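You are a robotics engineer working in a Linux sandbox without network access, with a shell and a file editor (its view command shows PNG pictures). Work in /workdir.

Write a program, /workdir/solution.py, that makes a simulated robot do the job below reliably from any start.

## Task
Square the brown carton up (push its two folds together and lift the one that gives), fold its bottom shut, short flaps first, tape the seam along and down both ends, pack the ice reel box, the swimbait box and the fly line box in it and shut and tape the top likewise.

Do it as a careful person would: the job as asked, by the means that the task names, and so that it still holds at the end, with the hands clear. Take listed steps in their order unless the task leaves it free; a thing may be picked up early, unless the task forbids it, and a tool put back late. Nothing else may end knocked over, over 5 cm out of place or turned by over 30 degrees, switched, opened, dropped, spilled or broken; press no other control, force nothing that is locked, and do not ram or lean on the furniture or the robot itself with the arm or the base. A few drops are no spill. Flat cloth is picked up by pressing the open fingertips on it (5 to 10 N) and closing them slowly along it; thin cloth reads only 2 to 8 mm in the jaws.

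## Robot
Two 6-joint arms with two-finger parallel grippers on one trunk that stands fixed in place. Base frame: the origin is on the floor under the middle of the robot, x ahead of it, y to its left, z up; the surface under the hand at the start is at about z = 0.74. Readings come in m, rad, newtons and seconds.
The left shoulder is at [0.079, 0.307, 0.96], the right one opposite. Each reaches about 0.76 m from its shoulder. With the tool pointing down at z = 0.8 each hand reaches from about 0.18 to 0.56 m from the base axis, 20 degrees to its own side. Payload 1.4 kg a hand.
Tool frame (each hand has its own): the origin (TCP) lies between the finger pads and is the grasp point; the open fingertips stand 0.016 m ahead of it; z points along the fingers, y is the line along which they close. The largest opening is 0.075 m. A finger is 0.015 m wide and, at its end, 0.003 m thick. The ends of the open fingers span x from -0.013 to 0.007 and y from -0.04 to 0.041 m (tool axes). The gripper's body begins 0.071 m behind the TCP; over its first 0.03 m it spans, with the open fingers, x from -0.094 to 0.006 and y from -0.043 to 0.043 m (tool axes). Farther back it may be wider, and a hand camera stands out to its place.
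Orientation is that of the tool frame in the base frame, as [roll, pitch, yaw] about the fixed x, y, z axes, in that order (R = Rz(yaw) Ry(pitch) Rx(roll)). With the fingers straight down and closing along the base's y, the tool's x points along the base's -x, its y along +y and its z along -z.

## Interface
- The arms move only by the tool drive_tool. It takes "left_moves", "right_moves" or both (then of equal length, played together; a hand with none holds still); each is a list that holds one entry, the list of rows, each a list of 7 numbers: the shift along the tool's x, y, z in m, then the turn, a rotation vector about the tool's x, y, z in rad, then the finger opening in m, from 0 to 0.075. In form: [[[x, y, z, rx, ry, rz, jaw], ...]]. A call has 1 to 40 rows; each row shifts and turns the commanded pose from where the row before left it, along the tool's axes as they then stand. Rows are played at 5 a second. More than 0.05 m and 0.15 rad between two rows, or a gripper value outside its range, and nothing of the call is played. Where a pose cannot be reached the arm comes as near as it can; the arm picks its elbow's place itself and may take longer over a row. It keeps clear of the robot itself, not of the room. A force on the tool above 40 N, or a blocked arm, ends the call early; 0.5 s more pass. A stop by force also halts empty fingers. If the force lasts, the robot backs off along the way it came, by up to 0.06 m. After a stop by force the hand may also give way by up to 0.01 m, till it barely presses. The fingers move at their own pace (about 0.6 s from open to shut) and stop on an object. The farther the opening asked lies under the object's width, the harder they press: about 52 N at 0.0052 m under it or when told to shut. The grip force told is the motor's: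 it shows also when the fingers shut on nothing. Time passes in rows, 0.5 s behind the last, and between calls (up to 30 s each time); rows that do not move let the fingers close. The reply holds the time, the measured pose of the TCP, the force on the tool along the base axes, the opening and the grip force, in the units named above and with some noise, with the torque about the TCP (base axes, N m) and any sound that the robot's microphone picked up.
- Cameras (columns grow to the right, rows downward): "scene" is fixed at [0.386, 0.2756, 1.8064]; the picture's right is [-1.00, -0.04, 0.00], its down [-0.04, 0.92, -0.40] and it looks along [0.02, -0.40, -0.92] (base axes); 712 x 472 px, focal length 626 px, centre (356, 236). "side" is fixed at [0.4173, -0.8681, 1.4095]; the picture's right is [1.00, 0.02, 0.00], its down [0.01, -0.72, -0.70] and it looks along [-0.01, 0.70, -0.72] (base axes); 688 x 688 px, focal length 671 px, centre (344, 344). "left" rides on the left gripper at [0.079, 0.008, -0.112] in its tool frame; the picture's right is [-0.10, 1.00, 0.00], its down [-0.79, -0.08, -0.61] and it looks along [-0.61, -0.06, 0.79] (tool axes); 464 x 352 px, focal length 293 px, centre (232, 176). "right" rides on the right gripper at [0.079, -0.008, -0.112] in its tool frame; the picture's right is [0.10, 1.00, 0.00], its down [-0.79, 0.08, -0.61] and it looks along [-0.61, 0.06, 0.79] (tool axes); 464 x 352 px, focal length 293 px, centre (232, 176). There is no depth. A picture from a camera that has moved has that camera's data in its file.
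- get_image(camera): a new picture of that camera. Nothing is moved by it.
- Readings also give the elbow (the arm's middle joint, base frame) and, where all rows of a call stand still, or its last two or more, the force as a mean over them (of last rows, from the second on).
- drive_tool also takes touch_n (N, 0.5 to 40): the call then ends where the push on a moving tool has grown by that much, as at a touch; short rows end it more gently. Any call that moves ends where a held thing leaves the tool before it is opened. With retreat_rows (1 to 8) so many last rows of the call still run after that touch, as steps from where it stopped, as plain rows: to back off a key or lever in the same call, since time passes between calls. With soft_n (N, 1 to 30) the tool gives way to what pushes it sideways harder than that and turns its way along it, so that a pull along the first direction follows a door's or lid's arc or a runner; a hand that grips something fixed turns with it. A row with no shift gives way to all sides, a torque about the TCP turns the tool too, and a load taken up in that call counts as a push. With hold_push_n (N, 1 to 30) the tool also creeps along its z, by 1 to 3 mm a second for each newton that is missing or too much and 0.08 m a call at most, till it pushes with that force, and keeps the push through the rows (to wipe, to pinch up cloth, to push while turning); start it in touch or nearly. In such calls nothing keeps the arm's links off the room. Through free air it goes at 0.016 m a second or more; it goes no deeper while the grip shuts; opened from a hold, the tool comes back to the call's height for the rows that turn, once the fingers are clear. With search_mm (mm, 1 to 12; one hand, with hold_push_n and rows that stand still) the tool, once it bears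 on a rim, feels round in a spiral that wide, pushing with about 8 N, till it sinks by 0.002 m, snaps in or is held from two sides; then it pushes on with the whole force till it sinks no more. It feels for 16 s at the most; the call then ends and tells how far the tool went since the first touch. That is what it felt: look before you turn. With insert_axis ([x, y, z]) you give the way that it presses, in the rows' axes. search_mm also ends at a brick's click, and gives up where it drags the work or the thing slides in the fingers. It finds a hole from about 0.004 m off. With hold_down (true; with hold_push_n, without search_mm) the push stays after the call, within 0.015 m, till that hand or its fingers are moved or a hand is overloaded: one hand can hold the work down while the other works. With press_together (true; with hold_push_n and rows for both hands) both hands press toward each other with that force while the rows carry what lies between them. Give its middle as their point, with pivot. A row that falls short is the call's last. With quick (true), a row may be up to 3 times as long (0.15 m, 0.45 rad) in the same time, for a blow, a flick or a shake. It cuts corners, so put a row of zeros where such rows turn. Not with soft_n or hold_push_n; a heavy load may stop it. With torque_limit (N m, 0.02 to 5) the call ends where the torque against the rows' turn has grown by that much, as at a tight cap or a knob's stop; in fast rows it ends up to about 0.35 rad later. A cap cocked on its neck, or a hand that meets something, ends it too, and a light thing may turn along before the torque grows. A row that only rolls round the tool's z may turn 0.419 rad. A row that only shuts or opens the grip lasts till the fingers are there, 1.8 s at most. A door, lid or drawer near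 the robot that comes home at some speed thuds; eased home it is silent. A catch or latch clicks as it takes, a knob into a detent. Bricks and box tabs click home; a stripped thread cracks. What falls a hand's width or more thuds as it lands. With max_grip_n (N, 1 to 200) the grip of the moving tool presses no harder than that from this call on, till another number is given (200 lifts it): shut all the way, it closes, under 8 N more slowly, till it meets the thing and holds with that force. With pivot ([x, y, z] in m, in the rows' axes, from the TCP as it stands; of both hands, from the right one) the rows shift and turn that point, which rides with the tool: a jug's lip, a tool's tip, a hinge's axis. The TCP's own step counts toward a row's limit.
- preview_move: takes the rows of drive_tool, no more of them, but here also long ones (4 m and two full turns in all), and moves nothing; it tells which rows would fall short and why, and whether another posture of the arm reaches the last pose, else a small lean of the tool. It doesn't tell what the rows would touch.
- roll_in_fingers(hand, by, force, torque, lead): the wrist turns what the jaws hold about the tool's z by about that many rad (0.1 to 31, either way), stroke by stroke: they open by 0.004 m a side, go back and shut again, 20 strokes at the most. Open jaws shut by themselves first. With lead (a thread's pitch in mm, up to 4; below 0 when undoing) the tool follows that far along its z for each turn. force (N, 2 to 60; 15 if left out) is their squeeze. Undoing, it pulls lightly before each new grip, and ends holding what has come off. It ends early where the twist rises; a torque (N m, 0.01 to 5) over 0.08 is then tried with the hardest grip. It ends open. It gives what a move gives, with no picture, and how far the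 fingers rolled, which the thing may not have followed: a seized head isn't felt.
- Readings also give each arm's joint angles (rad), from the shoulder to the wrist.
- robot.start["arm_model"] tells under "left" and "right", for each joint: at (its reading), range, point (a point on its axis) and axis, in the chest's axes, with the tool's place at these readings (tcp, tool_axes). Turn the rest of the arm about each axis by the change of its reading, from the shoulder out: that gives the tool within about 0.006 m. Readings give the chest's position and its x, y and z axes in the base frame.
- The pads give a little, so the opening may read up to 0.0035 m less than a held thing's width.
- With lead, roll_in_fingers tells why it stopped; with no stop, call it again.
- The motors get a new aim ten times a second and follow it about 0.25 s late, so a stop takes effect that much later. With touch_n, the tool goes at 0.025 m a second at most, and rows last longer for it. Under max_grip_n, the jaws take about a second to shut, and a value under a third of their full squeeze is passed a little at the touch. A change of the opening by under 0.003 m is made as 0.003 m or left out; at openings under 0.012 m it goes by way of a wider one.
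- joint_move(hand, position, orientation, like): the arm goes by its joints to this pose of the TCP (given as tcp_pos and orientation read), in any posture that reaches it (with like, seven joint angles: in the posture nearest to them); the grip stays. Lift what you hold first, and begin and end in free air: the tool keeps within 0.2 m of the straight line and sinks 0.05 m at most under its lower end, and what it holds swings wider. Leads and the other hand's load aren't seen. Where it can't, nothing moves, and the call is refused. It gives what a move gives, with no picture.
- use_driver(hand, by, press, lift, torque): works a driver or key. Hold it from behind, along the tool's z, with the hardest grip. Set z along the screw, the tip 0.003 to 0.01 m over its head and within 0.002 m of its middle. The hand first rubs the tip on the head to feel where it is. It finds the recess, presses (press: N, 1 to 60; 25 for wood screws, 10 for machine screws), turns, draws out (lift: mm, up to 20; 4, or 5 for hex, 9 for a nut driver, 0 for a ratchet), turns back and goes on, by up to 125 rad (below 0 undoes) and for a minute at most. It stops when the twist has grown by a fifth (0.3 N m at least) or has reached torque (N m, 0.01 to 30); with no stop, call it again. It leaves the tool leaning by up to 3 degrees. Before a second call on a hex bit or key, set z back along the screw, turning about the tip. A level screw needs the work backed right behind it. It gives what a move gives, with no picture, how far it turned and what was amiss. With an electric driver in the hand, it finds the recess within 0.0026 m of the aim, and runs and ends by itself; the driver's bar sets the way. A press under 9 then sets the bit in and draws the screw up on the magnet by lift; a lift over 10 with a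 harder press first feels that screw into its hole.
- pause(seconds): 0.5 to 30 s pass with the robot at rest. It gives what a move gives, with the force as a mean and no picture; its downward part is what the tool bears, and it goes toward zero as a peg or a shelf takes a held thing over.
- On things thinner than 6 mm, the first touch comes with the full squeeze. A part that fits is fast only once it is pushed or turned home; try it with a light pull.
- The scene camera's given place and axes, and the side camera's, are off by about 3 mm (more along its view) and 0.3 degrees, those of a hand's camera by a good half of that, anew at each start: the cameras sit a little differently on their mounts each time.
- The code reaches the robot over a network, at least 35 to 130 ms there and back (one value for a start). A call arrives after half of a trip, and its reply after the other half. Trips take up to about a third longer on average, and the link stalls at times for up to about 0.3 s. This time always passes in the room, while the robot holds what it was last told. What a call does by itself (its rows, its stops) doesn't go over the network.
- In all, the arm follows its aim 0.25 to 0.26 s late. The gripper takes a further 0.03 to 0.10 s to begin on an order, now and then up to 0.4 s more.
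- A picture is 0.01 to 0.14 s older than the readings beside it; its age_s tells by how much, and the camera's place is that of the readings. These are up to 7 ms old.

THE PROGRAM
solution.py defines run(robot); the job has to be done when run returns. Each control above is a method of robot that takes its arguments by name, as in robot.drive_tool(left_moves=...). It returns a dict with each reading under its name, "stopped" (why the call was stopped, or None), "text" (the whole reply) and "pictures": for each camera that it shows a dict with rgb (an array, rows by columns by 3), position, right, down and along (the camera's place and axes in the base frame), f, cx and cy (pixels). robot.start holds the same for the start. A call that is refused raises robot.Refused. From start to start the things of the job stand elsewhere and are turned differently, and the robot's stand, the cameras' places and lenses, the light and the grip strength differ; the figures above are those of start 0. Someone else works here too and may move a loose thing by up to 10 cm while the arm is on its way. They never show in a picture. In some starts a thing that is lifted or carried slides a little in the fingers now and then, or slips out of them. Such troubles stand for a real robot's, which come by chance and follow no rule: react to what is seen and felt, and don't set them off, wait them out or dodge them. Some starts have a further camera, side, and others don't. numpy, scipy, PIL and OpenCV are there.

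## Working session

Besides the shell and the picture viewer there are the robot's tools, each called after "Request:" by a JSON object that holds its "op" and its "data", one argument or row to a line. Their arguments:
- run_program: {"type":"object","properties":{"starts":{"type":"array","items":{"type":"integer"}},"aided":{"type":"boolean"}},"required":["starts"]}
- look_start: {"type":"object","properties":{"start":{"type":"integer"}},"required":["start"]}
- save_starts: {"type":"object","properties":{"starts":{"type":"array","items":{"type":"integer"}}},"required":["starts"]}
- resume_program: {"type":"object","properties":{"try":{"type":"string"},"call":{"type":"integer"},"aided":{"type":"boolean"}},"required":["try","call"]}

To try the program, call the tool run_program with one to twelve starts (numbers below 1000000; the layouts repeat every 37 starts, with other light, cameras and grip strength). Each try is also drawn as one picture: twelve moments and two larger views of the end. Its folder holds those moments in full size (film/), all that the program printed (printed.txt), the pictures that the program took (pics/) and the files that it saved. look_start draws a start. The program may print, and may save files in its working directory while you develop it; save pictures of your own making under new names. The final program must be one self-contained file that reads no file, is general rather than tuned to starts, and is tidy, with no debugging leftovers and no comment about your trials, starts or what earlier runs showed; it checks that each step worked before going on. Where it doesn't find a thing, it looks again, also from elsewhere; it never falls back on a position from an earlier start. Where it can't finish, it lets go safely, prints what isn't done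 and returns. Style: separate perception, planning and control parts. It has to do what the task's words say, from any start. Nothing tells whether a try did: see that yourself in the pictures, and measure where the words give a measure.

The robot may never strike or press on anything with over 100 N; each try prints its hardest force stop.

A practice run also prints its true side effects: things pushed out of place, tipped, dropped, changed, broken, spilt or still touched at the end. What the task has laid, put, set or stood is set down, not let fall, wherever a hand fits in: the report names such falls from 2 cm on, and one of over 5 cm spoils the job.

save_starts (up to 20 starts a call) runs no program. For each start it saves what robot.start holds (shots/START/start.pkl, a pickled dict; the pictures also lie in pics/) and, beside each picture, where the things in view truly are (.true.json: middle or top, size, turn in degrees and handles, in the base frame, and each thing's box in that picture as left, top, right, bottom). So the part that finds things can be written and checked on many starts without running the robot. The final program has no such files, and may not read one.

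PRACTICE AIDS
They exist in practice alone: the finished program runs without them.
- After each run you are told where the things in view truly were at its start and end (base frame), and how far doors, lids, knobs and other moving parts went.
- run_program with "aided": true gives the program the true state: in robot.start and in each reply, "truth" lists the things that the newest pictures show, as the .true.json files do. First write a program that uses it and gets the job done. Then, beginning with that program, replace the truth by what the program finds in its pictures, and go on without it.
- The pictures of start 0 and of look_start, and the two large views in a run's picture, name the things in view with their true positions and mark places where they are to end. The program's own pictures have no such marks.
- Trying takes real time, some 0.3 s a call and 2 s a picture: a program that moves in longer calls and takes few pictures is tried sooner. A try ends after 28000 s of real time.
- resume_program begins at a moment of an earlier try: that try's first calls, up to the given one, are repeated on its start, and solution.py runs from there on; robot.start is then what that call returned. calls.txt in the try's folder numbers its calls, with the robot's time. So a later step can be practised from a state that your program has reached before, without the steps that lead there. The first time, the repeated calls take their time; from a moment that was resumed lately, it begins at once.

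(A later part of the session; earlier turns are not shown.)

```bash
cd /workdir; cat src/70_job*
```

```text
# ----------------------------------------------------------------------------------------------
# Control: the job, step by step
# ----------------------------------------------------------------------------------------------

class Job:
    def __init__(self, robot):
        self.scene = Scene()
        self.rig = Rig(robot, self.scene)
        self.lookout = Lookout(self.rig)
        self.squaring_place = self.squaring_worth = self.gun_home = None
        self.taped, self.packed = False, {}

    def steps(self):
        return [("finding the things", self.survey),
                ("making room", self.make_room),
                ("laying the carton straight", self.lay_straight),
                ("squaring the carton up", self.square_up),
                ("standing the carton bottom up", self.stand_up),
                ("folding the bottom's short flaps", self.shut_shorts),
                ("folding the bottom's long flaps", self.shut_longs),
                ("taping the bottom", self.seal),
                ("turning the carton over", self.turn_over),
                *[("packing the " + name, functools.partial(self.pack, name)) for name in PACKING],
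                ("folding the top's short flaps", self.shut_shorts),
                ("folding the top's long flaps", self.shut_longs),
                ("taping the top", self.seal),
                ("putting the tape gun back", self.return_gun)]

    def achieve(self, done, act, attempts=4):
        """Act until a check is passed; after a mishap, back out and take stock before going on."""
        for _ in range(attempts):
            try:
                if done():
                    return
                act()
            except Mishap as mishap:
                print("trying again:", mishap)
                self.recover()
        if not done():
            raise Stuck("too many attempts have failed")

    def recover(self):
        for hand in HANDS:
            self.rig.withdraw(hand)
        self.rig.rest(*HANDS)
        views = self.lookout.views()
        for name in [CARTON, GUN, *ITEMS]:
            if name in self.rig.fallen:
                self.lookout.find_anew(name, views)
                self.rig.fallen.remove(name)
            elif name in self.scene.things:
                self.lookout.locate(name, views)

    def approach(self, name, goals, opening=None):
        """Bring hands to poses near a thing and look again. Gives the small shift that the new look asks for."""
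        before = self.scene.things[name].frame
        for hand, goal in goals.items():
            self.rig.travel(hand, goal, opening[hand] if isinstance(opening, dict) else opening)
        now = self.lookout.locate(name, self.lookout.views(*goals)).frame
        distance, angle = gap(before, now)
        if distance > 0.015 or angle > 6 * DEG:
            raise Mishap(f"the {name} is not where it was")
        return now @ inverse(before)

    def survey(self):
        self.lookout.survey()
        self.gun_home = self.scene.things[GUN].frame

    # Boxes

    def take(self, name, hand, grip):
        rig, box = self.rig, self.scene.things[name]
        tool = self.approach(name, {hand: shifted(box.frame @ grip, HOVER * Z)}, OPEN) @ box.frame @ grip
        rig.follow({hand: [shifted(tool, 0.03 * Z), tool]}, 0.08)
        rig.set_fingers(hand, 0, force=12, rows=6)
        if abs(rig.gap(hand) - width_in(box, grip) + 0.002) > 0.006:
            rig.set_fingers(hand, OPEN)
            raise Mishap(f"the grip has missed the {name}")
        rig.held[hand] = name, grip
        rig.follow({hand: [shifted(tool, 0.025 * Z)]}, 0.08)

    def transfer(self, name, goals):
        try:
            hand, grip, goal = plan_transfer(self.scene, name, goals)
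        except Mishap:
            return self.pull(name)
        self.take(name, hand, grip)
        self.rig.travel(hand, shifted(goal @ grip, 0.025 * Z))
        self.rig.follow({hand: [shifted(goal @ grip, -0.001 * Z)]}, 0.05)
        self.rig.release(hand)
        self.rig.set_fingers(hand, OPEN)
        self.scene.put(at(self.scene.things[name], goal))
        self.rig.follow({hand: [shifted(goal @ grip, HOVER * Z)]})
        self.lookout.locate(name, self.lookout.views(hand))

    def pull(self, name):
        stroke = plan_pull(self.scene, name)
        stroke = stroke.moved(self.approach(name, {stroke.hand: stroke.tools[0]}, 0))
        self.rig.play(stroke, speed=0.06)
        box = self.scene.things[name]
        self.scene.put(at(box, shifted(box.frame, stroke.tools[-1, :3, 3] - stroke.tools[0, :3, 3])))
        self.lookout.inspect(name, [stroke.hand])

    def make_room(self):
        scene = self.scene
        self.squaring_place, self.squaring_worth = plan_squaring_place(scene.without(*ITEMS))
        sweep = between(scene.carton.place() @ FLAT_MIDDLE, self.squaring_place @ FLAT_MIDDLE, np.linspace(0, 1, 6))
        packing = packing_places(scene.without(*ITEMS))[0]
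        needed = [WORK_AREA, Block(packing, (0.26, 0.19, 0.3))] + [Block(frame, np.add(FLAT_SIZE, 0.04)) for frame in sweep]

        def is_clear(name):
            box = scene.things[name]
            return min(block.distance(apply(box.frame, box.solids[0].rim(0, 0.02))).min() for block in needed) > -0.012

        for name in sorted(ITEMS, key=lambda name: -scene.things[name].frame[1, 3]):
            self.achieve(lambda: is_clear(name), lambda: self.transfer(name, parking_spots(scene, name, needed)))

    # The flat carton

    def lay_straight(self):
        def lies_straight():
            place, enough = self.scene.carton.place(), min(0.15, 0.7 * self.squaring_worth)
            distance, angle = gap(place, self.squaring_place)
            return (distance < 0.012 and angle < 3 * DEG or squaring_worths(self.scene, place[None])[0] > enough
                    and stand_up_worth(self.scene, place) > enough)

        self.achieve(lies_straight, lambda: self.slide(lying(self.squaring_place, FLAT)), attempts=7)

    def slide(self, goal):
        strokes, reached = plan_slide(self.scene, goal)
        shift = self.approach(CARTON, {stroke.hand: stroke.tools[0] for stroke in strokes}, 0)
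        self.rig.play(*[stroke.moved(shift) for stroke in strokes], speed=0.06)
        self.scene.put(at(self.scene.carton, shift @ reached))
        self.lookout.locate(CARTON, self.lookout.views(*HANDS))

    def square_up(self):
        self.achieve(lambda: abs(self.scene.carton.lean) < 12 * DEG, self.square)

    def square(self):
        rig, carton = self.rig, self.scene.carton
        squaring = Squaring(carton.place(), carton.lean + SHUT)
        self.approach(CARTON, squaring.beside(0.035), {"left": 0, "right": OPEN})
        squaring.place = self.scene.carton.place()
        rig.follow({hand: [squaring.beside(0.015)[hand], tool] for hand, tool in squaring.beside(-0.006).items()}, 0.05)
        squaring.levels = {hand: np.clip(apply(rig.at(hand), point)[2] - TABLE, -0.006, 0.004)
                           for hand, point in (("left", TIP), ("right", PAD_EDGE))}
        rig.play(*squaring.lift(), speed=0.05)
        rig.follow({"right": [squaring.steady()]}, 0.04)
        rig.follow({"left": [squaring.prop(0.014, 0.01), squaring.prop(0.09, 0.12)]})
        rig.follow({"right": squaring.overbend()}, 0.04)
        rig.pause(8)
        rig.follow({"right": squaring.release()}, 0.06)
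        self.scene.put(Carton(-5 * DEG, frame=lying(squaring.place, 85 * DEG)))
        self.lookout.inspect(CARTON, HANDS)

    # Moving the carton

    def stand_up(self):
        self.achieve(lambda: self.scene.carton.stands(), lambda: self.pinch_carry(*plan_stand_up(self.scene)[1:]))

    def clasp(self, clasp, shift):
        self.rig.follow({clasp.hand: shift @ clasp.tools}, 0.06)
        self.rig.set_fingers(clasp.hand, clasp.shut, clasp.force, rows=5)
        if self.rig.gap(clasp.hand) < BOARD / 3:
            raise Mishap("the grip has missed the flap")

    def unclasp(self, clasp):
        self.rig.set_fingers(clasp.hand, min(max(clasp.opening, self.rig.gap(clasp.hand) + 0.02), OPEN), rows=3)

    def pinch_carry(self, hand, grip, hover, way):
        rig, carton = self.rig, self.scene.carton
        rig.make_way(hand, way @ grip)
        clasp = Clasp(hand, [carton.frame @ hover, carton.frame @ grip])
        self.clasp(clasp, self.approach(CARTON, {hand: clasp.tools[0]}, clasp.opening))
        rig.follow({hand: way[:-1] @ grip}, 0.08, 0.45)
        rig.follow({hand: way[-1:] @ grip}, 0.04)
        self.unclasp(clasp)
        self.scene.put(at(carton, way[-1]))
        rig.follow({hand: [way[-1] @ hover]})
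        self.lookout.inspect(CARTON)

    def bring_to(self, places, distance=0.018, angle=6 * DEG):
        """Slide the standing carton to one of the first of these poses: by a free flap, or else by two walls."""
        scene, goals = self.scene, self.scene.carton.resting(places[:12])

        def is_there():
            scene.put(scene.carton.like(goals[0]))
            distances, angles = gap(scene.carton.frame, goals)
            return np.any((distances < distance) & (angles < angle))

        def slide():
            try:
                plan = plan_pinch(scene, goals, 0.002)[1:]
            except Mishap:
                return self.slide(goals[0])
            self.pinch_carry(*plan)

        with contextlib.suppress(Stuck):
            self.achieve(is_there, slide, attempts=3)

    def turn_over(self):
        self.scene.put(self.scene.carton.other_end())
        self.taped = False
        self.achieve(lambda: self.scene.carton.stands(), self.roll, attempts=6)

    def roll(self):
        scene = self.scene
        self.bring_to(rolling_places(scene), 0.025, 8 * DEG)
        _, strokes, goal = plan_squeeze(scene, rolling_places(scene, 1)[:80:4])
        shift = self.approach(CARTON, {stroke.hand: stroke.tools[0] for stroke in strokes}, OPEN)
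        self.rig.play(*[stroke.moved(shift) for stroke in strokes], speed=0.05, spin=0.3)
        unrolled = scene.carton
        scene.put(at(unrolled, shift @ goal))
        self.lookout.inspect(CARTON, HANDS, unrolled)

    # Flaps

    def shut_shorts(self):
        for index in SHORTS:
            self.achieve(lambda: self.scene.carton.upper[index] > FOLDED, lambda: self.fold(index))
            self.achieve(lambda: self.scene.carton.upper[index] > 82 * DEG, lambda: self.crease(index))

    def shut_longs(self):
        for index in LONGS:
            self.achieve(lambda: self.scene.carton.upper[index] > 35 * DEG, lambda: self.fold(index))

    def fold(self, index):
        self.bring_to(taping_places(self.scene))
        rig, fold = self.rig, plan_fold(self.scene, index)
        shift = self.approach(CARTON, fold.comes, 0)
        rig.play(*[stroke.moved(shift) for stroke in fold.strokes], speed=0.04, spin=0.4)
        rig.pause(4)
        back = int(SPRINGS_TO * len(fold.strokes[0].tools))
        rig.follow({stroke.hand: shift @ [*stroke.tools[:back - 1:-1], fold.leaves[stroke.hand]] for stroke in fold.strokes}, 0.06)
        self.lookout.inspect_flaps(fold.strokes[0].hand, [index], SPRINGS_TO * BENDS[index])

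    def crease(self, index):
        """Folded card springs back, so a short flap is pinched far down against its wall for a while."""
        self.bring_to(taping_places(self.scene))
        clasp = plan_straddle(self.scene, index)
        shift = self.approach(CARTON, {clasp.hand: clasp.tools[0]}, clasp.opening)
        self.clasp(clasp, shift)
        self.rig.pause(9)
        self.unclasp(clasp)
        self.rig.follow({clasp.hand: shift @ clasp.tools[::-1]}, 0.08)
        self.lookout.inspect_flaps(clasp.hand, [index], SHUT)

    # The tape gun

    def take_gun(self, grip):
        rig, gun = self.rig, self.scene.things[GUN]
        tool = self.approach(GUN, {"right": shifted(gun.frame @ grip, GUN_HOVER * Z)}, GUN_OPENING) @ gun.frame @ grip
        rig.follow({"right": [shifted(tool, 0.03 * Z), tool]}, 0.08, still=1)
        rig.set_fingers("right", 0, rows=5)
        if abs(rig.gap("right") - 0.022) > 0.004:
            rig.set_fingers("right", GUN_OPENING)
            raise Mishap("the grip has missed the " + GUN)
        rig.held["right"] = GUN, grip
        rig.follow({"right": [tool, shifted(tool, 0.03 * Z)]}, 0.06)

    def lay_gun(self, goal):
        rig, tool = self.rig, goal @ self.rig.held["right"][1]
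        rig.travel("right", shifted(tool, 0.03 * Z))
        rig.follow({"right": [tool]}, 0.04)
        rig.release("right")
        rig.follow({"right": [tool]}, 0.04)
        rig.set_fingers("right", GUN_OPENING)
        self.scene.put(at(self.scene.things[GUN], goal))
        rig.follow({"right": [shifted(tool, GUN_HOVER * Z)]})
        self.lookout.locate(GUN, self.lookout.views("right"))

    def shift_gun(self, goals):
        grip, goal = plan_gun_shift(self.scene, goals)
        self.take_gun(grip)
        self.lay_gun(goal)

    def fetch_gun(self, grip):
        """The grip for taping is mostly out of reach, so the gun is first laid down turned."""
        scene = self.scene
        self.achieve(lambda: gun_worth(scene, scene.things[GUN].frame, grip)[0] > 2 * LEAST,
                     lambda: self.shift_gun(gun_stands(scene, self.gun_home, grip)))
        self.take_gun(grip)

    def return_gun(self):
        def is_home():
            distance, angle = gap(self.scene.things[GUN].frame, self.gun_home)
            return distance < 0.03 and angle < 18 * DEG

        self.achieve(is_home, lambda: self.shift_gun(gun_spots(self.scene, around(self.gun_home, 0.016, 12 * DEG), 0.003)[::5]))
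        self.rig.rest(*HANDS)

    # Taping

    def seal(self):
        self.achieve(lambda: self.taped, self.tape)

    def tape(self):
        self.bring_to(taping_places(self.scene))
        rig, taping = self.rig, Taping(self.scene)
        self.fetch_gun(taping.grip)
        rig.travel("right", shifted(taping.stroke("start").tools[0], 0.04 * Z))
        taping = Taping(self.scene, [self.lookout.inspect_load("right", "left")])
        rig.follow({"right": taping.stroke("start").tools[:1]}, 0.06)
        self.begin_strip(taping)
        self.end_strip(taping)
        self.taped = True
        self.lay_gun(gun_stands(self.scene, self.gun_home, taping.grip)[0])
        self.taped = self.lookout.inspect_tape()

    def begin_strip(self, taping):
        """The left hand shuts the long flaps and holds them till the tape is up one end and over the corner."""
        rig = self.rig
        self.approach(CARTON, {"left": taping.pressed(0, [OVER_FLAPS], [0]).tools[0]}, OPEN)
        for opening, height, push in ((OPEN, 0.04, 0), (0.06, 0.028, 5), (0.04, 0.013, 10), (HOLD_OPENING, 0, HOLD_PUSHES[0])):
            rig.openings["left"] = opening
            rig.play(taping.pressed(0, [height], [push]), speed=0.04, still=1)
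        if taping.left_over_top(0, rig.at("left")) > 0.01:
            raise Mishap("the long flaps do not shut")
        self.scene.put(self.scene.carton.folded(range(4), SHUT))
        leaving = taping.pressed(0, [0, OVER_FLAPS], [0, 0])
        rig.heard.clear()
        rig.play(taping.stroke("start"), speed=0.035, still=2)
        if "rip" not in "".join(rig.heard):
            raise Mishap("the tape has not taken hold")
        self.lookout.glance(CARTON, self.lookout.views("left"))
        rig.play(taping.stroke("corner"), speed=0.035)
        rig.play(leaving, speed=0.08)
        self.lookout.glance(CARTON, self.lookout.views("left"))
        rig.rest("left")

    def end_strip(self, taping):
        rig = self.rig
        rig.play(taping.stroke("seam"), speed=0.04)
        rig.travel("left", taping.pressed(1, [OVER_TOP], [0]).tools[0], HOLD_OPENING)
        self.lookout.glance(CARTON, self.lookout.views("left"))
        rig.play(taping.pressed(1, [0, 0], [0, HOLD_PUSHES[1]]), speed=0.05)
        rig.play(*taping.backed("end"), speed=0.03)
        rig.play(*taping.backed("cut"), speed=0.03, spin=0.25)
        rig.play(taping.pressed(1, [0, OVER_TOP], [0, 0]), speed=0.08)
        rig.rest("left")

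    # Packing

    def pack(self, name):
        self.achieve(lambda: name in self.packed, lambda: self.put_in(name), attempts=6)

    def put_in(self, name):
        rig, scene = self.rig, self.scene
        self.bring_to(packing_places(scene), 0.025, 10 * DEG)
        try:
            _, hand, grip, way = plan_packing(scene, name)
        except Mishap:
            return self.transfer(name, parking_spots(scene, name, []))
        self.take(name, hand, grip)
        shift = self.approach(CARTON, {hand: way[0] @ grip})
        rig.follow({hand: shift @ way @ grip}, 0.06)
        rig.release(hand)
        rig.set_fingers(hand, rig.gap(hand) + 0.008)
        rig.follow({hand: shift @ way[::-1] @ grip}, 0.08)
        box = scene.things[name]
        scene.put(at(box, shift @ way[-1]))
        self.lookout.inspect_flaps(hand)
        box = self.lookout.locate(name, self.lookout.views(hand))
        self.packed[name] = inverse(scene.carton.frame) @ scene.things.pop(name).frame


def run(robot):
    job = Job(robot)
    for name, step in job.steps():
        step()
```

```bash
cd /workdir; cat src/10_* src/22_* src/25_*
```

```text
import contextlib
import copy
import functools
import itertools

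import cv2
import numpy as np
from scipy import ndimage
from scipy.spatial import ConvexHull
from scipy.spatial.transform import Rotation

# ----------------------------------------------------------------------------------------------
# Geometry: poses are 4 x 4 matrices in the base frame (or stacks of them), lengths in m, angles in rad
# ----------------------------------------------------------------------------------------------

X, Y, Z = np.eye(3)
DEG = np.pi / 180
HANDS = ("left", "right")
SIDE = {"left": 1.0, "right": -1.0}
OTHER = {"left": "right", "right": "left"}


def vec(*values):
    return np.array(values, float)


def unit(v):
    return v / np.linalg.norm(v, axis=-1, keepdims=True)


def dot(a, b):
    return np.sum(a * b, axis=-1)


def cross(a, b):
    return a[..., [1, 2, 0]] * b[..., [2, 0, 1]] - a[..., [2, 0, 1]] * b[..., [1, 2, 0]]


def wrap(angle, period=2 * np.pi):
    return (angle + period / 2) % period - period / 2


def swung(first, second, angle):
    """The direction that lies so far from the first toward the second, which is square to it."""
    angle = np.asarray(angle)[..., None]
    return np.cos(angle) * first + np.sin(angle) * second


def heading(direction):
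    return np.arctan2(direction[..., 1], direction[..., 0])


def rot(rotvec):
    rotvec = np.asarray(rotvec, float)
    if rotvec.ndim == 1:
        return cv2.Rodrigues(rotvec)[0]
    return Rotation.from_rotvec(rotvec.reshape(-1, 3)).as_matrix().reshape(rotvec.shape + (3,))


def rotvec_of(matrix):
    return Rotation.from_matrix(matrix[:3, :3]).as_rotvec()


def pose(position=(0, 0, 0), axes=np.eye(3)):
    result = np.zeros(np.broadcast_shapes(np.shape(position)[:-1], axes.shape[:-2]) + (4, 4))
    result[..., :3, :3], result[..., :3, 3], result[..., 3, 3] = axes, position, 1
    return result


def upright(position, yaw):
    return pose(position, rot(np.asarray(yaw)[..., None] * Z))


def inverse(frame):
    axes = np.swapaxes(frame[..., :3, :3], -1, -2)
    return pose(-dot(axes, frame[..., None, :3, 3]), axes)


def apply(frame, points):
    """One point, or rows of points, carried from a frame (or from each of a stack) into its parent."""
    points = np.asarray(points, float)
    origin = frame[..., :3, 3] if points.ndim == 1 else frame[..., None, :3, 3]
    return points @ np.swapaxes(frame[..., :3, :3], -1, -2) + origin


def shifted(frame, by):
    return pose(frame[..., :3, 3] + by, frame[..., :3, :3])


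def turned(frame, rotvec, about):
    return pose(about, rot(rotvec)) @ shifted(frame, -np.asarray(about))


def between(first, second, share):
    share = np.asarray(share)[..., None]
    turn = rotvec_of(first[:3, :3].T @ second[:3, :3])
    return pose(first[:3, 3] + share * (second[:3, 3] - first[:3, 3]), first[:3, :3] @ rot(share * turn))


def gap(first, second):
    """Distance and angle between two poses."""
    cosine = (np.sum(first[..., :3, :3] * second[..., :3, :3], axis=(-1, -2)) - 1) / 2
    return np.linalg.norm(second[..., :3, 3] - first[..., :3, 3], axis=-1), np.arccos(np.clip(cosine, -1, 1))


def tool_axes(along, toward_camera):
    """Tool orientation with the fingers along one direction and the tool's x nearest to another."""
    y = unit(cross(along, toward_camera))
    z = np.broadcast_to(unit(along), y.shape)
    return np.stack([cross(y, z), y, z], axis=-1)


def placed(point, axes, at):
    """The pose with these axes that brings one of its own points to a place."""
    return pose(at - dot(axes, np.asarray(point)[..., None, :]), axes)


def grid(*ranges):
    """All combinations of the values, as one flat array for each range."""
    return [values.ravel() for values in np.meshgrid(*ranges, indexing="ij")]


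# ----------------------------------------------------------------------------------------------
# Shapes of the things. A carton's frame lies amid its walls, x along the seam, z toward the end at work
# ----------------------------------------------------------------------------------------------

TABLE = 0.74
BOARD, FLAP = 0.0035, 0.0764
INSIDE, OUTSIDE = vec(0.22, 0.15), vec(0.227, 0.157, 0.101)
SIDES = (X, -X, Y, -Y)
SHORTS, LONGS = (0, 1), (2, 3)
SHUT = np.pi / 2
LID = 0.0524
FLAT = 2 * DEG
CARTON, GUN, LEAFLET = "brown carton", "tape gun", "leaflet"
ITEMS = {"ice reel box": ("blue", (0.085, 0.056, 0.04)),
         "fly line box": ("yellow", (0.09, 0.052, 0.035)),
         "swimbait box": ("green", (0.125, 0.045, 0.03))}
HANDLE, ROLL, ROLLER = vec(-0.091, -0.017, 0), vec(0.036, 0.0085, 0), vec(0.1415, -0.0505, 0)
ROLLER_RADIUS, GUN_WEIGHT, GUN_WEIGHT_POINT = 0.012, 4.0, vec(0.02, 0, 0)
GUN_PROPPED = []
CORNERS = np.column_stack(grid(*[[-1, 1]] * 3))


class Block:
    """A box."""

    def __init__(self, frame, size):
        self.frame, self.half = frame, np.asarray(size, float) / 2

    def corners(self):
        return apply(self.frame, CORNERS * self.half)

    def local(self, points):
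        return (points - self.frame[:3, 3]) @ self.frame[:3, :3]

    def distance(self, points):
        beyond = np.abs(self.local(points)) - self.half
        outside = np.maximum(beyond, 0)
        return np.sqrt(dot(outside, outside)) + np.minimum(beyond.max(axis=-1), 0)

    def hides(self, eye, points):
        """Whether the box lies between the eye and each point."""
        start, way = self.local(eye), self.local(points) - self.local(eye) + 1e-12
        first, second = (-self.half - start) / way, (self.half - start) / way
        enters, leaves = np.minimum(first, second).max(axis=-1), np.maximum(first, second).min(axis=-1)
        return (enters < leaves) & (enters < 1) & (leaves > 0)

    def balls(self, pitch=0.04):
        """Balls that fill the box."""
        radius = min(self.half.min(), pitch / 2)
        ticks = [np.linspace(radius - h, h - radius, int(np.ceil(2 * (h - radius) / pitch)) + 1) for h in self.half]
        points = np.column_stack(grid(*ticks))
        return np.column_stack([apply(self.frame, points), np.full(len(points), radius)])

    def rim(self, inset, pitch):
        """Points a little within the box's edges."""
        half = np.maximum(self.half - inset, 0)
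        points = np.column_stack(grid(*[np.linspace(-h, h, int(np.ceil(2 * h / pitch)) + 1) for h in half]))
        return apply(self.frame, points[np.isclose(np.abs(points), half).sum(axis=1) >= 2])


def moved(frame, blocks, grown=0.0):
    return [Block(frame @ block.frame, 2 * (block.half + grown)) for block in blocks]


def disc(middle, radius, height, strips=6):
    size = 2 * radius * np.cos(np.pi / 2 / strips), 2 * radius * np.sin(np.pi / 2 / strips), height
    return [Block(upright(middle, np.pi * k / strips), size) for k in range(strips)]


def crease(side):
    """The middle of the upper crease of the wall that faces this way."""
    return side * (np.append(INSIDE, 0) + BOARD) / 2 + Z * (0.0467 if side[0] else 0.0506)


def span(side):
    return INSIDE[1] if side[0] else INSIDE[0]


def wall(side):
    return Block(pose(crease(side) * (1, 1, 0), np.column_stack([Z, cross(side, Z), side])),
                 (2 * crease(side)[2], span(side), BOARD))


def flap(side, angle, end=1):
    """A flap of the upper (1) or lower (-1) end; its x runs out from the crease and its z faces outward."""
    out, face = swung(end * Z, -side, angle), swung(side, end * Z, angle)
    return Block(pose(crease(side) * (1, 1, end) + out * FLAP / 2, np.column_stack([out, cross(face, out), face])),
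                 (FLAP, span(side) - 2 * BOARD, BOARD))


def lying(place, opened):
    """The frame of a carton that lies on a long wall at this place, whose x runs to the fold that lifts."""
    height = BOARD + INSIDE[1] / 2 * np.sin(opened)
    return place @ pose(height * Z + INSIDE[1] / 2 * np.cos(opened) * X, np.column_stack([X, Z, -Y]))


class Thing:
    """Something on the table: coloured parts to know it by, solid blocks to keep clear of, and its pose."""

    def __init__(self, name, parts, solids):
        self.name, self.parts, self.solids = name, parts, solids
        self.frame = None

    def blocks(self, grown=0.0):
        return [] if self.frame is None else moved(self.frame, self.solids, grown)

    def corners(self):
        return np.vstack([block.corners() for block in self.solids])

    def load(self, grip):
        """The thing as balls in the frame of the tool that holds it so."""
        return np.vstack([block.balls(0.03) for block in moved(inverse(grip), self.solids)])

    def resting(self, frames):
        """These poses, raised or lowered onto the table."""
        return shifted(frames, (TABLE - apply(frames, self.corners())[..., 2].min(axis=-1))[..., None] * Z)


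class Carton(Thing):
    """Four walls that may lean, with flaps at both ends; their angles are in the order of SIDES."""

    def __init__(self, lean=FLAT - SHUT, upper=(0, 0, 0, 0), lower=(0, 0, 0, 0), frame=None):
        self.lean, self.upper, self.lower = lean, vec(*upper), vec(*lower)
        hinge = -INSIDE[1] / 2 * Y
        skew = INSIDE[1] * (swung(Y, -X, lean) - Y)
        self.seats = [shifted(turned(pose(), lean * Z, hinge + side * INSIDE[0] / 2), -skew / 2) if side[0]
                      else pose(skew * side[1] / 2) for side in SIDES]
        solids = [moved(seat, [wall(side), flap(side, high), flap(side, low, -1)])
                  for seat, side, high, low in zip(self.seats, SIDES, upper, lower)]
        super().__init__(CARTON, {"card": sum(solids, [])}, sum(solids, []))
        self.frame = frame

    def changed(self, **changes):
        return Carton(**{"lean": self.lean, "upper": self.upper, "lower": self.lower, "frame": self.frame, **changes})

    def folded(self, flaps, angle):
        return self.changed(upper=np.where(np.isin(range(4), flaps), angle, self.upper))

    def seat(self, index):
        """The frame in which one wall and its flaps lie as they would in a square carton."""
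        return self.frame @ self.seats[index]

    def without_flap(self, index):
        return [block for k, block in enumerate(self.blocks()) if k != 3 * index + 1]

    def hull(self):
        low, high = self.corners().min(axis=0), self.corners().max(axis=0)
        return Block(self.frame @ pose((low + high) / 2), high - low)

    def place(self):
        """Where the lower wall of a lying carton is."""
        return self.frame @ inverse(lying(pose(), self.lean + SHUT))

    def is_flat(self):
        return self.lean < 2 * FLAT - SHUT

    def stands(self):
        return self.frame[2, 2] > 0.7

    def half_turned(self):
        """The same carton, described with its x and y reversed."""
        order = [1, 0, 3, 2]
        return Carton(self.lean, self.upper[order], self.lower[order], self.frame @ pose(axes=rot(np.pi * Z)))

    def rightward(self):
        """The same carton, described with its x toward the robot's right."""
        return self.half_turned() if self.frame[1, 0] > 0 else self

    def like(self, frame):
        """The same carton, described so that it rests as at this pose and is turned least from it."""
        return min(self, self.half_turned(), key=lambda twin: gap(twin.frame, frame)[1] - 4 * twin.frame[2, :3] @ frame[2, :3])

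    def other_end(self):
        """The same carton, described with the other end as the one at work."""
        order = [0, 1, 3, 2]
        return Carton(-self.lean, self.lower[order], self.upper[order], self.frame @ pose(axes=rot(np.pi * X)))


def item(name):
    colour, size = ITEMS[name]
    return Thing(name, {colour: [Block(pose(), size)]}, [Block(pose(), size)])


def tape_gun():
    """Its x runs from the handle to the nose; it lies on its steel plate, with z up."""
    handle = Block(pose(HANDLE), (0.125, 0.022, 0.032))
    nose = Block(pose((0.1215, -0.035, 0)), (0.064, 0.055, 0.058))
    return Thing(GUN, {"red": [handle] + disc(ROLL + 0.0225 * Z, 0.0375, 0.003)},
                 [handle, nose] + disc(ROLL, 0.054, 0.058, strips=3))


def leaflet():
    """A board that leans back from its lower edge, with a stand behind it."""
    up = swung(Z, X, 24 * DEG)
    board = Block(pose(0.1475 * up, np.column_stack([up, Y, cross(up, Y)])), (0.295, 0.42, 0.002))
    return Thing(LEAFLET, {"paper": [board]}, [board, Block(pose((0.145, 0, 0.1)), (0.11, 0.42, 0.2))])


# ----------------------------------------------------------------------------------------------
# The robot's shape and its clearance. Arms are sets of balls, obstacles are blocks
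# ----------------------------------------------------------------------------------------------

OPEN = 0.075
FINGER_BALLS = np.array(
    [(x, 0.002, 0.012, 0.004) for x in (-0.009, 0.001)]
    + [(x, 0.003, -0.002, 0.005) for x in (-0.018, -0.008, 0.001)]
    + [(x, 0.005, -0.02, 0.007) for x in (-0.031, -0.016, -0.001)]
    + [(x, 0.008, -0.04, 0.009) for x in (-0.05, -0.027, -0.004)]
    + [(x, 0.011, -0.064, 0.012) for x in (-0.09, -0.062, -0.034, -0.006)])
PALM_BALLS = np.array(
    [(x, y, -0.083, 0.016) for x in (-0.082, -0.044, -0.008) for y in (-0.03, 0, 0.03)]
    + [(-0.044, 0, -0.11, 0.031), (-0.044, 0, -0.14, 0.031), (-0.085, 0, -0.11, 0.018)]
    + [(x, 0, -0.123, 0.009) for x in (0, 0.02, 0.04, 0.06)] + [(0.085, 0, -0.123, 0.018)])
LINK_RADII = vec(0.036, 0.036, 0.045, 0.04, 0.04, 0.04, 0.04, 0.05, 0.04, 0.04, 0.04, 0.05)
LIMB_ENDS = (15, 30, 39, 42, 47, 49, 55, 59)
FINGERS, PALM, LINKS, UPPER_LINK = slice(0, 30), slice(30, 47), slice(47, 59), slice(55, 59)
TABLE_BLOCK = Block(pose((0.6, 0, TABLE - 0.25)), (1.0, 2.4, 0.5))
TRUNK = [Block(pose((0, 0, 0.83)), (0.32, 0.88, 0.07)), Block(pose((-0.02, 0, 1.3)), (0.09, 0.09, 1.0))]
PLINTHS = [Block(pose(base - 0.06 * Z), (0.09, 0.09, 0.1)) for base in ARM_BASE.values()]


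def with_radii(points, radii):
    return np.concatenate([points, np.broadcast_to(radii[:, None], points.shape[:-1] + (1,))], axis=-1)


def moved_balls(frame, balls):
    return with_radii(apply(frame, balls[:, :3]), balls[:, 3])


def arm_balls(hand, tool, opening, load=None):
    """Fingers, palm, links and, last, what the hand carries."""
    finger = FINGER_BALLS + (0, opening / 2, 0, 0)
    joints, (shoulder, elbow, wrist, centre) = arm_posture(hand, tool)
    motor = centre + 0.035 * swung(Z, swung(X, Y, joints[..., 0]), joints[..., 1:4].sum(axis=-1) - np.pi / 2)
    links = [centre, motor] + [wrist + share * (elbow - wrist) for share in np.linspace(0, 1, 6)]
    links += [elbow + share * (shoulder - elbow) for share in (0.25, 0.5, 0.75, 1)]
    balls = [moved_balls(tool, np.vstack([finger, finger * (1, -1, 1, 1), PALM_BALLS])),
             with_radii(np.stack(links, axis=-2), LINK_RADII)]
    return np.concatenate(balls + ([] if load is None else [moved_balls(tool, load)]), axis=-2)


def clearance(balls, blocks):
    gaps = [(block.distance(balls[..., :3]) - balls[..., 3]).min(axis=-1) for block in blocks]
    return np.min(gaps, axis=0) if gaps else np.ones(balls.shape[:-2])


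def spacing(first, second):
    """Smallest gap between two sets of balls."""
    a, b = first[..., :3], second[..., :3]
    squares = dot(a, a)[..., None] + dot(b, b)[..., None, :] - 2 * a @ np.swapaxes(b, -1, -2)
    return (np.sqrt(np.abs(squares)) - first[..., 3, None] - second[..., None, :, 3]).min(axis=(-1, -2))


def own_room(balls):
    """How far an arm and its load stay from the robot's body and from the arm's own upper part."""
    outer = np.delete(balls, np.arange(LINKS.start, LINKS.stop), axis=-2)
    return np.min([clearance(balls, TRUNK), clearance(outer, PLINTHS) - 0.015,
                   spacing(outer, balls[..., UPPER_LINK, :]) - 0.02], axis=0)


def joint_line(start, end, step=0.04):
    count = int(np.ceil(np.abs((end - start) * (1, 1, 1, 0.6, 0.5, 0.4)).max() / step)) + 1
    return np.linspace(start, end, count + 1)[1:]


def shortened(hand, line, is_open, random, rounds=150):
    """A way by the joints with its detours cut, a few joints at a time."""
    def length(joints):
        tools = arm_forward(hand, joints)[0]
        distance, angle = gap(tools[:-1], tools[1:])
        return np.sum(distance * (1 + 10 * np.maximum(tools[1:, 2, 3] - 1.05, 0)) + 0.1 * angle)

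    for _ in range(rounds):
        first, last = np.sort(random.choice(len(line), 2, replace=False))
        part = line[first:last + 1]
        trial = part + random.choice([0, 0.4, 1], 6) * (np.linspace(part[0], part[-1], len(part)) - part)
        if length(trial) < length(part) - 0.002 and is_open(trial):
            line[first:last + 1] = trial
    return line


def free_path(hand, start, goal, room, wanted=0.025, attempts=1500):
    """Tool poses along a way by the joints that keeps room(tools) over the wanted clearance, or None.

    Close to either end the way may be as tight as that end is.
    """
    ends = [np.clip(arm_posture(hand, tool)[0], JOINT_LOW + 0.02, JOINT_HIGH - 0.02) for tool in (start, goal)]
    tight = [(tool, room(tool) - 0.002) for tool in (start, goal)]

    def is_open(line):
        tools = arm_forward(hand, line)[0]
        need = np.min([least + 0.3 * np.maximum(gap(tools, end)[0] - 0.01, 0) for end, least in tight], axis=0)
        ahead = dot(apply(tools, WRIST_IN_TOOL) - ARM_BASE[hand], swung(X, Y, line[:, 0]))
        return ahead.min() > 0.08 and np.all(room(tools) >= np.minimum(need, wanted))

    if is_open(joint_line(*ends)):
        return [*arm_forward(hand, joint_line(*ends))[0], goal]
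    random, trees = np.random.default_rng(0), [[[end]] for end in ends]
    for attempt in range(attempts):
        grown, other = trees[attempt % 2], trees[1 - attempt % 2]
        branch = grown[random.integers(len(grown))]
        step = random.normal(size=6) * (0.5, 0.5, 0.5, 1, 1, 1) - (0, 0.3, 0.2, 0, 0, 0)
        joints = np.clip(branch[-1] + step * random.choice([0.1, 0.3, 0.6]), JOINT_LOW + 0.1, JOINT_HIGH - 0.1)
        if is_open(joint_line(branch[-1], joints)):
            grown.append(branch + [joints])
            for twig in sorted(other, key=lambda b: np.linalg.norm(b[-1] - joints))[:2]:
                if is_open(joint_line(joints, twig[-1])):
                    way = (grown[-1] + twig[::-1])[::1 - 2 * (attempt % 2)]
                    line = np.vstack([way[0], *map(joint_line, way, way[1:])])
                    return [*arm_forward(hand, shortened(hand, line, is_open, random)[1:])[0], goal]
    return None
```

```bash
cd /workdir; cat src/40_* src/60_* src/62_*
```

```text
# ----------------------------------------------------------------------------------------------
# Planning: the scene, and the rating of moves. A worth is the least margin of any joint, in rad,
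# or the least clearance, with a centimetre counted as a quarter of a radian
# ----------------------------------------------------------------------------------------------

AMPLE, PER_METRE, LEAST = 0.4, 25, 0.04


class Mishap(Exception):
    """A step has gone wrong; it may be tried again."""


class Stuck(Exception):
    """A step cannot be done."""


class Scene:
    """What is known of the table and of the things on it."""

    def __init__(self):
        self.things, self.table = {}, None

    @property
    def carton(self):
        return self.things[CARTON]

    def put(self, thing):
        self.things[thing.name] = thing

    def having(self, *things):
        """A copy of the scene in which these things are otherwise."""
        twin = copy.copy(self)
        twin.things = {**self.things, **{thing.name: thing for thing in things}}
        return twin

    def without(self, *names):
        twin = copy.copy(self)
        twin.things = {name: thing for name, thing in self.things.items() if name not in names}
        return twin

    def blocks(self, *but):
        """The things as obstacles, a carton as its hull."""
        groups = [[thing.hull()] if name == CARTON else thing.blocks(0.008 * (name == LEAFLET))
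                  for name, thing in self.things.items() if name not in but]
        return sum(groups, [])

    def hiding(self, name):
        """What may hide a thing from a camera."""
        return TRUNK + PLINTHS + [block for other, thing in self.things.items() if other != name
                                  for block in thing.blocks()]

    def inland(self, points):
        """How far points lie within the table's edges."""
        return -(points[..., :2] @ self.table[:, :2].T + self.table[:, 2]).max(axis=-1)


def attitudes(tilts, step=20):
    """Tool orientations with the fingers leaning by these angles from straight down, every way round."""
    tilt, azimuth, roll = grid(np.array(tilts) * DEG, *[np.arange(0, 360, step) * DEG] * 2)
    along, level = swung(-Z, swung(X, Y, azimuth), tilt), swung(Y, -X, azimuth)
    return tool_axes(along, swung(level, cross(along, level), roll))[(tilt > 0) | (azimuth == 0)]


def worth(hand, tools, opening, blocks, load=None, slack=0.0, score=None):
    """The worth of each candidate; tools are stacked by moment, then by candidate. Slack adds to the clearance."""
    tools = np.asarray(tools)
    reach = reach_margin(hand, tools).min(axis=0)
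    score = np.minimum(reach - 0.6 * np.maximum(reach - AMPLE / 2, 0), AMPLE if score is None else score)
    for moment in tools:
        keep = np.flatnonzero(score > 0)
        for part in np.array_split(keep, len(keep) // 500 + 1) if len(keep) else ():
            balls = arm_balls(hand, moment[part], opening, load)
            room = np.minimum(clearance(balls, blocks) + slack, own_room(balls) / 2)
            score[part] = np.minimum(score[part], PER_METRE * room)
    return score


def best(score, what):
    index = np.unravel_index(np.argmax(score), np.shape(score))
    if np.asarray(score)[index] < LEAST:
        raise Mishap("the arms find no way to " + what)
    return index if len(index) > 1 else index[0]


def best_plan(planner, choices, worth_of):
    """The best plan that a planner makes for any of these choices."""
    plans, failure = [], None
    for choice in choices:
        try:
            plans.append(planner(choice))
        except Mishap as mishap:
            failure = mishap
    if not plans:
        raise failure
    return max(plans, key=worth_of)


def apart(first, second):
    """The worth of the gap between the two arms."""
    return 5 * (spacing(first[..., 1::2, :], second[..., 1::2, :]) - 0.025)


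def best_pair(tools, scores, openings, what, count=40):
    """For each hand the index of its candidate, so that both are good and the arms stay apart."""
    picks, balls = {}, {}
    for hand in HANDS:
        order = np.argsort(-scores[hand])[:max(np.sum(scores[hand] > scores[hand].max() / 2), 1)]
        picks[hand] = order[np.unique(np.int32(np.linspace(0, 1, count) ** 2 * (len(order) - 1)))]
        balls[hand] = arm_balls(hand, np.asarray(tools[hand])[:, picks[hand]], openings[hand])
    gaps = np.min([apart(left[:, None], right) for left, right in zip(*balls.values())], axis=0)
    left, right = (scores[hand][picks[hand]] for hand in HANDS)
    score = np.minimum(np.minimum.outer(left, right), gaps) + 0.02 * np.add.outer(left, right)
    return {hand: picks[hand][index] for hand, index in zip(HANDS, best(score, what))}, score.max()


class Stroke:
    """Tool poses in turn, each with the force that a point of the tool is to push with there."""

    def __init__(self, hand, tools, forces=(0, 0, 0), points=TIP, worth=0.0):
        self.hand, self.tools, self.worth = hand, np.asarray(tools), worth
        self.forces, self.points = (np.broadcast_to(values, (len(tools), 3)) for values in (forces, points))

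    def moved(self, shift):
        return Stroke(self.hand, shift @ self.tools, self.forces @ shift[:3, :3].T, self.points, self.worth)

    def aims(self):
        return [pressing(self.hand, *moment) for moment in zip(self.tools, self.forces, self.points)]


# ----------------------------------------------------------------------------------------------
# Control: the arms
# ----------------------------------------------------------------------------------------------

ROW_TIME, MOST_ROWS = 0.2, 40


def thinned(start, path, shift, turn):
    """Few of a way's poses, with about this shift or turn between them."""
    poses = np.array([start, *path])
    distance, angle = gap(poses[:-1], poses[1:])
    cost = np.append(0, np.cumsum(np.maximum(np.maximum(distance / shift, angle / turn), 1e-6)))
    places = np.interp(np.linspace(0, cost[-1], int(np.ceil(1.05 * cost[-1])) + 1)[1:], cost, np.arange(len(poses)))
    return [between(poses[k], poses[k + 1], place - k)
            for place, k in zip(places, np.minimum(places.astype(int), len(poses) - 2))]


class Rig:
    """The robot, driven by the true poses of its hands."""

    def __init__(self, robot, scene):
        self.robot, self.scene, self.reading = robot, scene, robot.start
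        self.calibration = Calibration(robot.start)
        self.sent = {hand: read_pose(robot.start, hand) for hand in HANDS}
        self.openings = dict.fromkeys(HANDS, OPEN)
        self.held, self.fallen, self.heard = {}, set(), []
        eyes = [picture["position"] for camera, picture in robot.start["pictures"].items() if camera not in HANDS]
        self.rests = {hand: plan_rest(hand, eyes) for hand in HANDS}

    def at(self, hand):
        return self.calibration.true(hand, read_pose(self.reading, hand))

    def gap(self, hand):
        return self.reading[hand + "_finger_gap"]

    def force(self, hand):
        return np.array(self.reading[hand + "_contact_force"])

    def load(self, hand):
        if hand in self.held:
            name, grip = self.held[hand]
            return self.scene.things[name].load(grip)

    def balls(self, hand):
        return arm_balls(hand, self.at(hand), self.gap(hand), self.load(hand))

    def view(self, camera, picture=None):
        picture = picture or self.robot.get_image(camera=camera)["pictures"][camera]
        return View(camera, picture, self.calibration, [arm_balls(h, self.at(h), self.gap(h)) for h in HANDS])

    def bearing(self, hand, tools):
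        """The poses to aim at, so that a heavy load does not pull the hand down from these."""
        name, grip = self.held.get(hand, (None, None))
        return pressing(hand, tools, GUN_WEIGHT * Z, apply(inverse(grip), GUN_WEIGHT_POINT)) if name == GUN else tools

    def follow(self, paths, speed=0.1, spin=0.6, still=0, **options):
        """Move hands together through equally many poses each. Gives whether a wanted touch has ended the move."""
        aims = {hand: np.concatenate([[self.sent[hand]], self.calibration.read(hand, self.bearing(hand, np.array(path)))])
                for hand, path in paths.items()}
        distance, angle = np.max([gap(path[:-1], path[1:]) for path in aims.values()], axis=0)
        counts = np.ceil(np.maximum(distance / speed, angle / spin) / ROW_TIME - 0.02).astype(int)
        steps = [(k, (n + 1) / count) for k, count in enumerate(counts) for n in range(count)]
        steps += [(len(counts) - 1, 1)] * max(still, not steps)
        for first in range(0, len(steps), MOST_ROWS):
            moves = {}
            for hand, path in aims.items():
                rows = []
                for k, share in steps[first:first + MOST_ROWS]:
                    aim = between(path[k], path[k + 1], share)
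                    step, self.sent[hand] = inverse(self.sent[hand]) @ aim, aim
                    rows.append([float(value) for value in (*step[:3, 3], *rotvec_of(step), self.openings[hand])])
                moves[hand + "_moves"] = [rows]
            trouble = self.call(self.robot.drive_tool, **moves, **options)
            if trouble:
                self.sent.update({hand: read_pose(self.reading, hand) for hand in paths})
                if "touch_n" in options and "touch" in trouble:
                    return True
                raise Mishap(trouble)
        return False

    def call(self, control, **arguments):
        """Gives what has cut the call short, if anything."""
        try:
            self.reading = control(**arguments)
        except self.robot.Refused as refusal:
            return "refused: " + str(refusal)
        lines = self.reading["text"].split("\n")
        self.heard += [line for line in lines if line.startswith("heard")]
        if self.reading["stopped"]:
            self.sent = {hand: read_pose(self.reading, hand) for hand in HANDS}
        self.fallen |= {self.release(hand) for hand in list(self.held) if self.gap(hand) < 0.012}
        for hand, (name, grip) in self.held.items():
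            self.scene.put(at(self.scene.things[name], self.at(hand) @ inverse(grip)))
        return self.reading["stopped"] or next((line for line in lines if "out of reach" in line), None)

    def release(self, hand):
        """Note that a hand carries its load no longer, and give the load's name."""
        return self.held.pop(hand)[0]

    def play(self, *strokes, **manner):
        return self.follow({stroke.hand: stroke.aims() for stroke in strokes}, **manner)

    def pause(self, seconds):
        self.call(self.robot.pause, seconds=seconds)

    def set_fingers(self, hand, opening, force=200, rows=4):
        self.openings[hand] = opening
        trouble = self.call(self.robot.drive_tool, max_grip_n=force,
                            **{hand + "_moves": [[[0.0] * 6 + [float(opening)]] * rows]})
        if trouble and "left the tool" not in trouble:
            raise Mishap(trouble)

    def room(self, hand, opening):
        """The clearance of an arm from everything else, as a function of its tool's poses."""
        load, other = self.load(hand), self.balls(OTHER[hand])
        blocks = self.scene.blocks(*[name for name, _ in self.held.values()]) + [TABLE_BLOCK]

        def room(tools):
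            balls = arm_balls(hand, tools, opening, load)
            return np.min([clearance(balls, blocks), own_room(balls), spacing(balls, other) - 0.03], axis=0)

        return room

    def travel(self, hand, goal, opening=None):
        """Take a hand through free air to a pose; the other arm makes way if it has to."""
        opening = self.openings[hand] if opening is None else opening
        self.make_way(hand, [goal])
        room = self.room(hand, self.gap(hand) if hand in self.held else max(opening, self.gap(hand)))
        path = free_path(hand, self.at(hand), goal, room)
        if path is None:
            raise Mishap(f"the {hand} arm finds no free way")
        self.openings[hand] = opening
        speed, spin = (0.16, 0.55) if hand in self.held else (0.24, 0.72)
        self.follow({hand: thinned(self.at(hand), path, speed * ROW_TIME, spin * ROW_TIME)}, speed, spin, still=1)
        distance, angle = gap(self.sent[hand], read_pose(self.reading, hand))
        if hand not in self.held and (distance > 0.004 or angle > 2 * DEG):
            self.sent[hand] = read_pose(self.reading, hand)
            self.follow({hand: [goal]}, still=1)

    def make_way(self, hand, tools):
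        """Draw the other arm back if it is idle and near any of these poses."""
        other = OTHER[hand]
        near = spacing(arm_balls(hand, np.array(tools), OPEN, self.load(hand)), self.balls(other)).min() < 0.06
        if near and other not in self.held and not self.resting(other):
            self.rest(other)

    def resting(self, hand):
        return gap(self.at(hand), self.rests[hand])[0] < 0.03

    def rest(self, *hands):
        for hand in hands:
            if not self.resting(hand):
                self.travel(hand, self.rests[hand])

    def withdraw(self, hand):
        """Back out of whatever the hand has stopped in."""
        self.sent[hand] = read_pose(self.reading, hand)
        if hand not in self.held and self.reading[hand + "_gripper_force"] > 2 and self.gap(hand) > BOARD / 3:
            self.set_fingers(hand, min(self.gap(hand) + 0.025, OPEN))
        if self.room(hand, self.gap(hand))(self.at(hand)) < 0.02:
            scene = self.scene.without(*[name for name, _ in self.held.values()])
            way = plan_withdrawal(scene, hand, self.at(hand), self.gap(hand), self.balls(OTHER[hand]), self.load(hand))
            self.follow({hand: [way]}, 0.06)


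# ----------------------------------------------------------------------------------------------
# Control: taking pictures and keeping the scene up to date
# ----------------------------------------------------------------------------------------------

SEARCH_SPOTS = (("right", 0.43, -0.5), ("left", 0.45, 0.2), ("left", 0.62, 0.1), ("right", 0.45, -0.2),
                ("left", 0.3, 0.1), ("right", 0.3, -0.45), ("left", 0.45, 0.38), ("right", 0.55, -0.62),
                ("right", 0.65, -0.2))
SURE, FAIR, FEW_POINTS = 0.7, 0.35, 25


class Lookout:
    def __init__(self, rig):
        self.rig, self.scene = rig, rig.scene
        self.fixed = [camera for camera in rig.calibration.cameras if camera not in HANDS]

    def views(self, *hands):
        """New pictures from the fixed cameras and from these hands where they are."""
        return [self.rig.view(camera) for camera in self.fixed + list(hands)]

    def look(self, hand, points, **wishes):
        """Take a hand's camera to where it sees the points."""
        rig = self.rig
        rig.travel(hand, plan_look(self.scene, hand, rig.calibration.mounts[hand], rig.at(hand), rig.balls(OTHER[hand]),
                                   points, **wishes))
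        return rig.view(hand)

    def look_over(self, hand, x, y):
        return self.look(hand, np.column_stack(grid(x + vec(-0.12, 0, 0.12), y + vec(-0.13, 0, 0.13), [TABLE])),
                         distance=0.4)

    def survey(self):
        """Calibrate hands and cameras on the flat carton, and find everything."""
        rig, scene = self.rig, self.scene
        scene.put(at(Thing(LEAFLET, {}, [Block(pose((0.8, -0.1, 0.88)), (0.56, 1.0, 0.3))]), pose()))
        views = [rig.view(camera, picture) for camera, picture in rig.reading["pictures"].items()]
        rig.rest(*HANDS)
        views += self.views()
        flat = Carton(frame=lying(upright(TABLE * Z, -SHUT), FLAT))
        for spots in np.array_split(np.arange(len(SEARCH_SPOTS)), 4):
            views += [self.look_over(*SEARCH_SPOTS[k]) for k in spots[:2]]
            rough = [view for view in views if view.camera not in HANDS]
            fits = [refined(rough, guess, TRUNK) for guess in guesses(views, flat, [flat.frame[:3, :3]])]
            scene.put(best_fit(fits).thing)
            for hand in HANDS:
                rig.rest(OTHER[hand])
                earlier = []
                for _ in range(5):
                    views.append(self.look(hand, scene.carton.hull().rim(0, 0.13), unlike=earlier, distance=0.36))
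                    earlier.append(rig.at(hand))
            rig.rest(*HANDS)
            if rig.calibration.fit(views, scene.carton, TRUNK + PLINTHS).share > FAIR:
                break
        else:
            raise Stuck(f"the {CARTON} is nowhere to be seen")
        scene.put(right_way_round(views, scene.carton))
        scene.table = find_table(views)
        del scene.things[LEAFLET]
        for thing in [leaflet(), tape_gun(), *map(item, ITEMS)]:
            scene.put(self.search([thing], [np.eye(3)], views))

    def search(self, shapes, attitudes, views):
        """Find a thing anywhere; where these views don't show it, look from elsewhere."""
        name = shapes[0].name
        for hand, x, y in [(None, 0, 0), ("neither", 0, 0), *SEARCH_SPOTS]:
            if hand == "neither":
                self.rig.rest(*HANDS)
                views = [view for view in views if view.camera in HANDS] + self.views()
            elif hand in self.rig.held:
                continue
            elif hand:
                views = views + [self.look_over(hand, x, y)]
            fit = best_fit(find(views, shape, attitudes, self.scene.hiding(name)) for shape in shapes)
            if fit.hits >= FEW_POINTS and fit.share >= FAIR * (0.6 if name == LEAFLET else 1):
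                return fit.thing
        raise Stuck(f"the {name} is nowhere to be seen")

    def glance(self, name, views, *other_shapes):
        """Correct a thing's pose by these views. Gives False if they show that it is gone."""
        shapes, hiding = [self.scene.things[name], *other_shapes], self.scene.hiding(name)
        fit = best_fit(refined(views, shape, hiding) for shape in shapes)
        if fit.shown < FEW_POINTS:
            return True
        if fit.share < SURE:
            fit = best_fit([fit] + [find(views, shape, [shape.frame[:3, :3]], hiding) for shape in shapes])
        if fit.share >= FAIR:
            self.scene.put(nearest_twin(fit.thing, shapes[0].frame))
        return fit.share >= FAIR

    def locate(self, name, views, *other_shapes):
        """Correct a thing's pose by these views, or find it anew if it is not there."""
        if not self.glance(name, views, *other_shapes):
            self.find_anew(name, views, *other_shapes)
        return self.scene.things[name]

    def find_anew(self, name, views, *other_shapes):
        thing = self.scene.things[name]
        self.scene.put(nearest_twin(self.search([thing, *other_shapes], resting_attitudes(thing), views), thing.frame))

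    def inspect(self, name, hands=None, *other_shapes):
        """Locate a thing with a hand's camera brought to look at it."""
        other_shapes = self.scene.things[name], *other_shapes
        self.glance(name, self.views(), *other_shapes[1:])
        thing = self.scene.things[name]
        points = apply(thing.frame, thing.corners())
        hands = hands or [max(set(HANDS) - set(self.rig.held), key=lambda hand: SIDE[hand] * points[:, 1].mean())]
        return self.locate(name, [self.look(hand, points) for hand in hands] + self.views(), *other_shapes[len(other_shapes) < 2:])

    def inspect_load(self, hand, *others):
        """Find out how a thing sits in a hand's fingers, with the help of the other hand's camera if that is named."""
        rig, (name, _) = self.rig, self.rig.held[hand]
        thing, tool = self.scene.things[name], rig.at(hand)
        (blocks,) = thing.parts.values()
        views = [self.look(other, apply(thing.frame, blocks[0].corners()), distance=0.28,
                           facing=tool[:3, 1] * np.sign(tool[:3, 1] @ (ARM_BASE[other] - tool[:3, 3]))) for other in others]
        fit = refined(views + self.views(hand), thing, self.scene.hiding(name), NARROWING, tool)
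        if fit.share < FAIR:
            raise Mishap(f"the {name} has shifted in the fingers")
        self.scene.put(fit.thing)
        rig.held[hand] = name, inverse(fit.thing.frame) @ tool
        return rig.held[hand][1]

    def inspect_flaps(self, hand, flaps=(), angle=0):
        """Locate the standing carton and read its upper flaps, of which some may have been folded by this hand."""
        scene, before = self.scene, self.scene.carton.upper
        self.glance(CARTON, self.views(hand), scene.carton.folded(flaps, angle))
        scene.put(scene.carton.changed(upper=before))
        frame = scene.carton.rightward().frame
        points = apply(frame, np.column_stack(grid((-0.11, 0, 0.11), (-0.07, 0.07), [LID])))
        views = [self.look(eye, points, facing=unit(Z - 0.7 * SIDE[eye] * frame[:3, 0]), distance=0.27)
                 for eye in (hand, OTHER[hand]) if eye not in self.rig.held] + self.views()
        carton, hiding = self.locate(CARTON, views, scene.carton.folded(flaps, angle)), scene.hiding(CARTON)
        for index in (*flaps, *LONGS, *(SHORTS if carton.upper[list(LONGS)].max() < 20 * DEG else ())):
            carton = with_flap_read(views, carton, index, hiding)
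        scene.put(refined(views, carton, hiding, NARROWING[2:]).thing)

    def inspect_tape(self):
        carton, views = self.scene.carton, []
        for hand, end in (("right", X), ("left", -X)):
            points = apply(carton.frame, [ON_END * end + LID * Z, ON_END * end - 0.01 * Z, LID * Z])
            views.append(self.look(hand, points, facing=carton.frame[:3, :3] @ unit(end + 0.6 * Z), distance=0.26))
        self.locate(CARTON, views + self.views())
        return True
```

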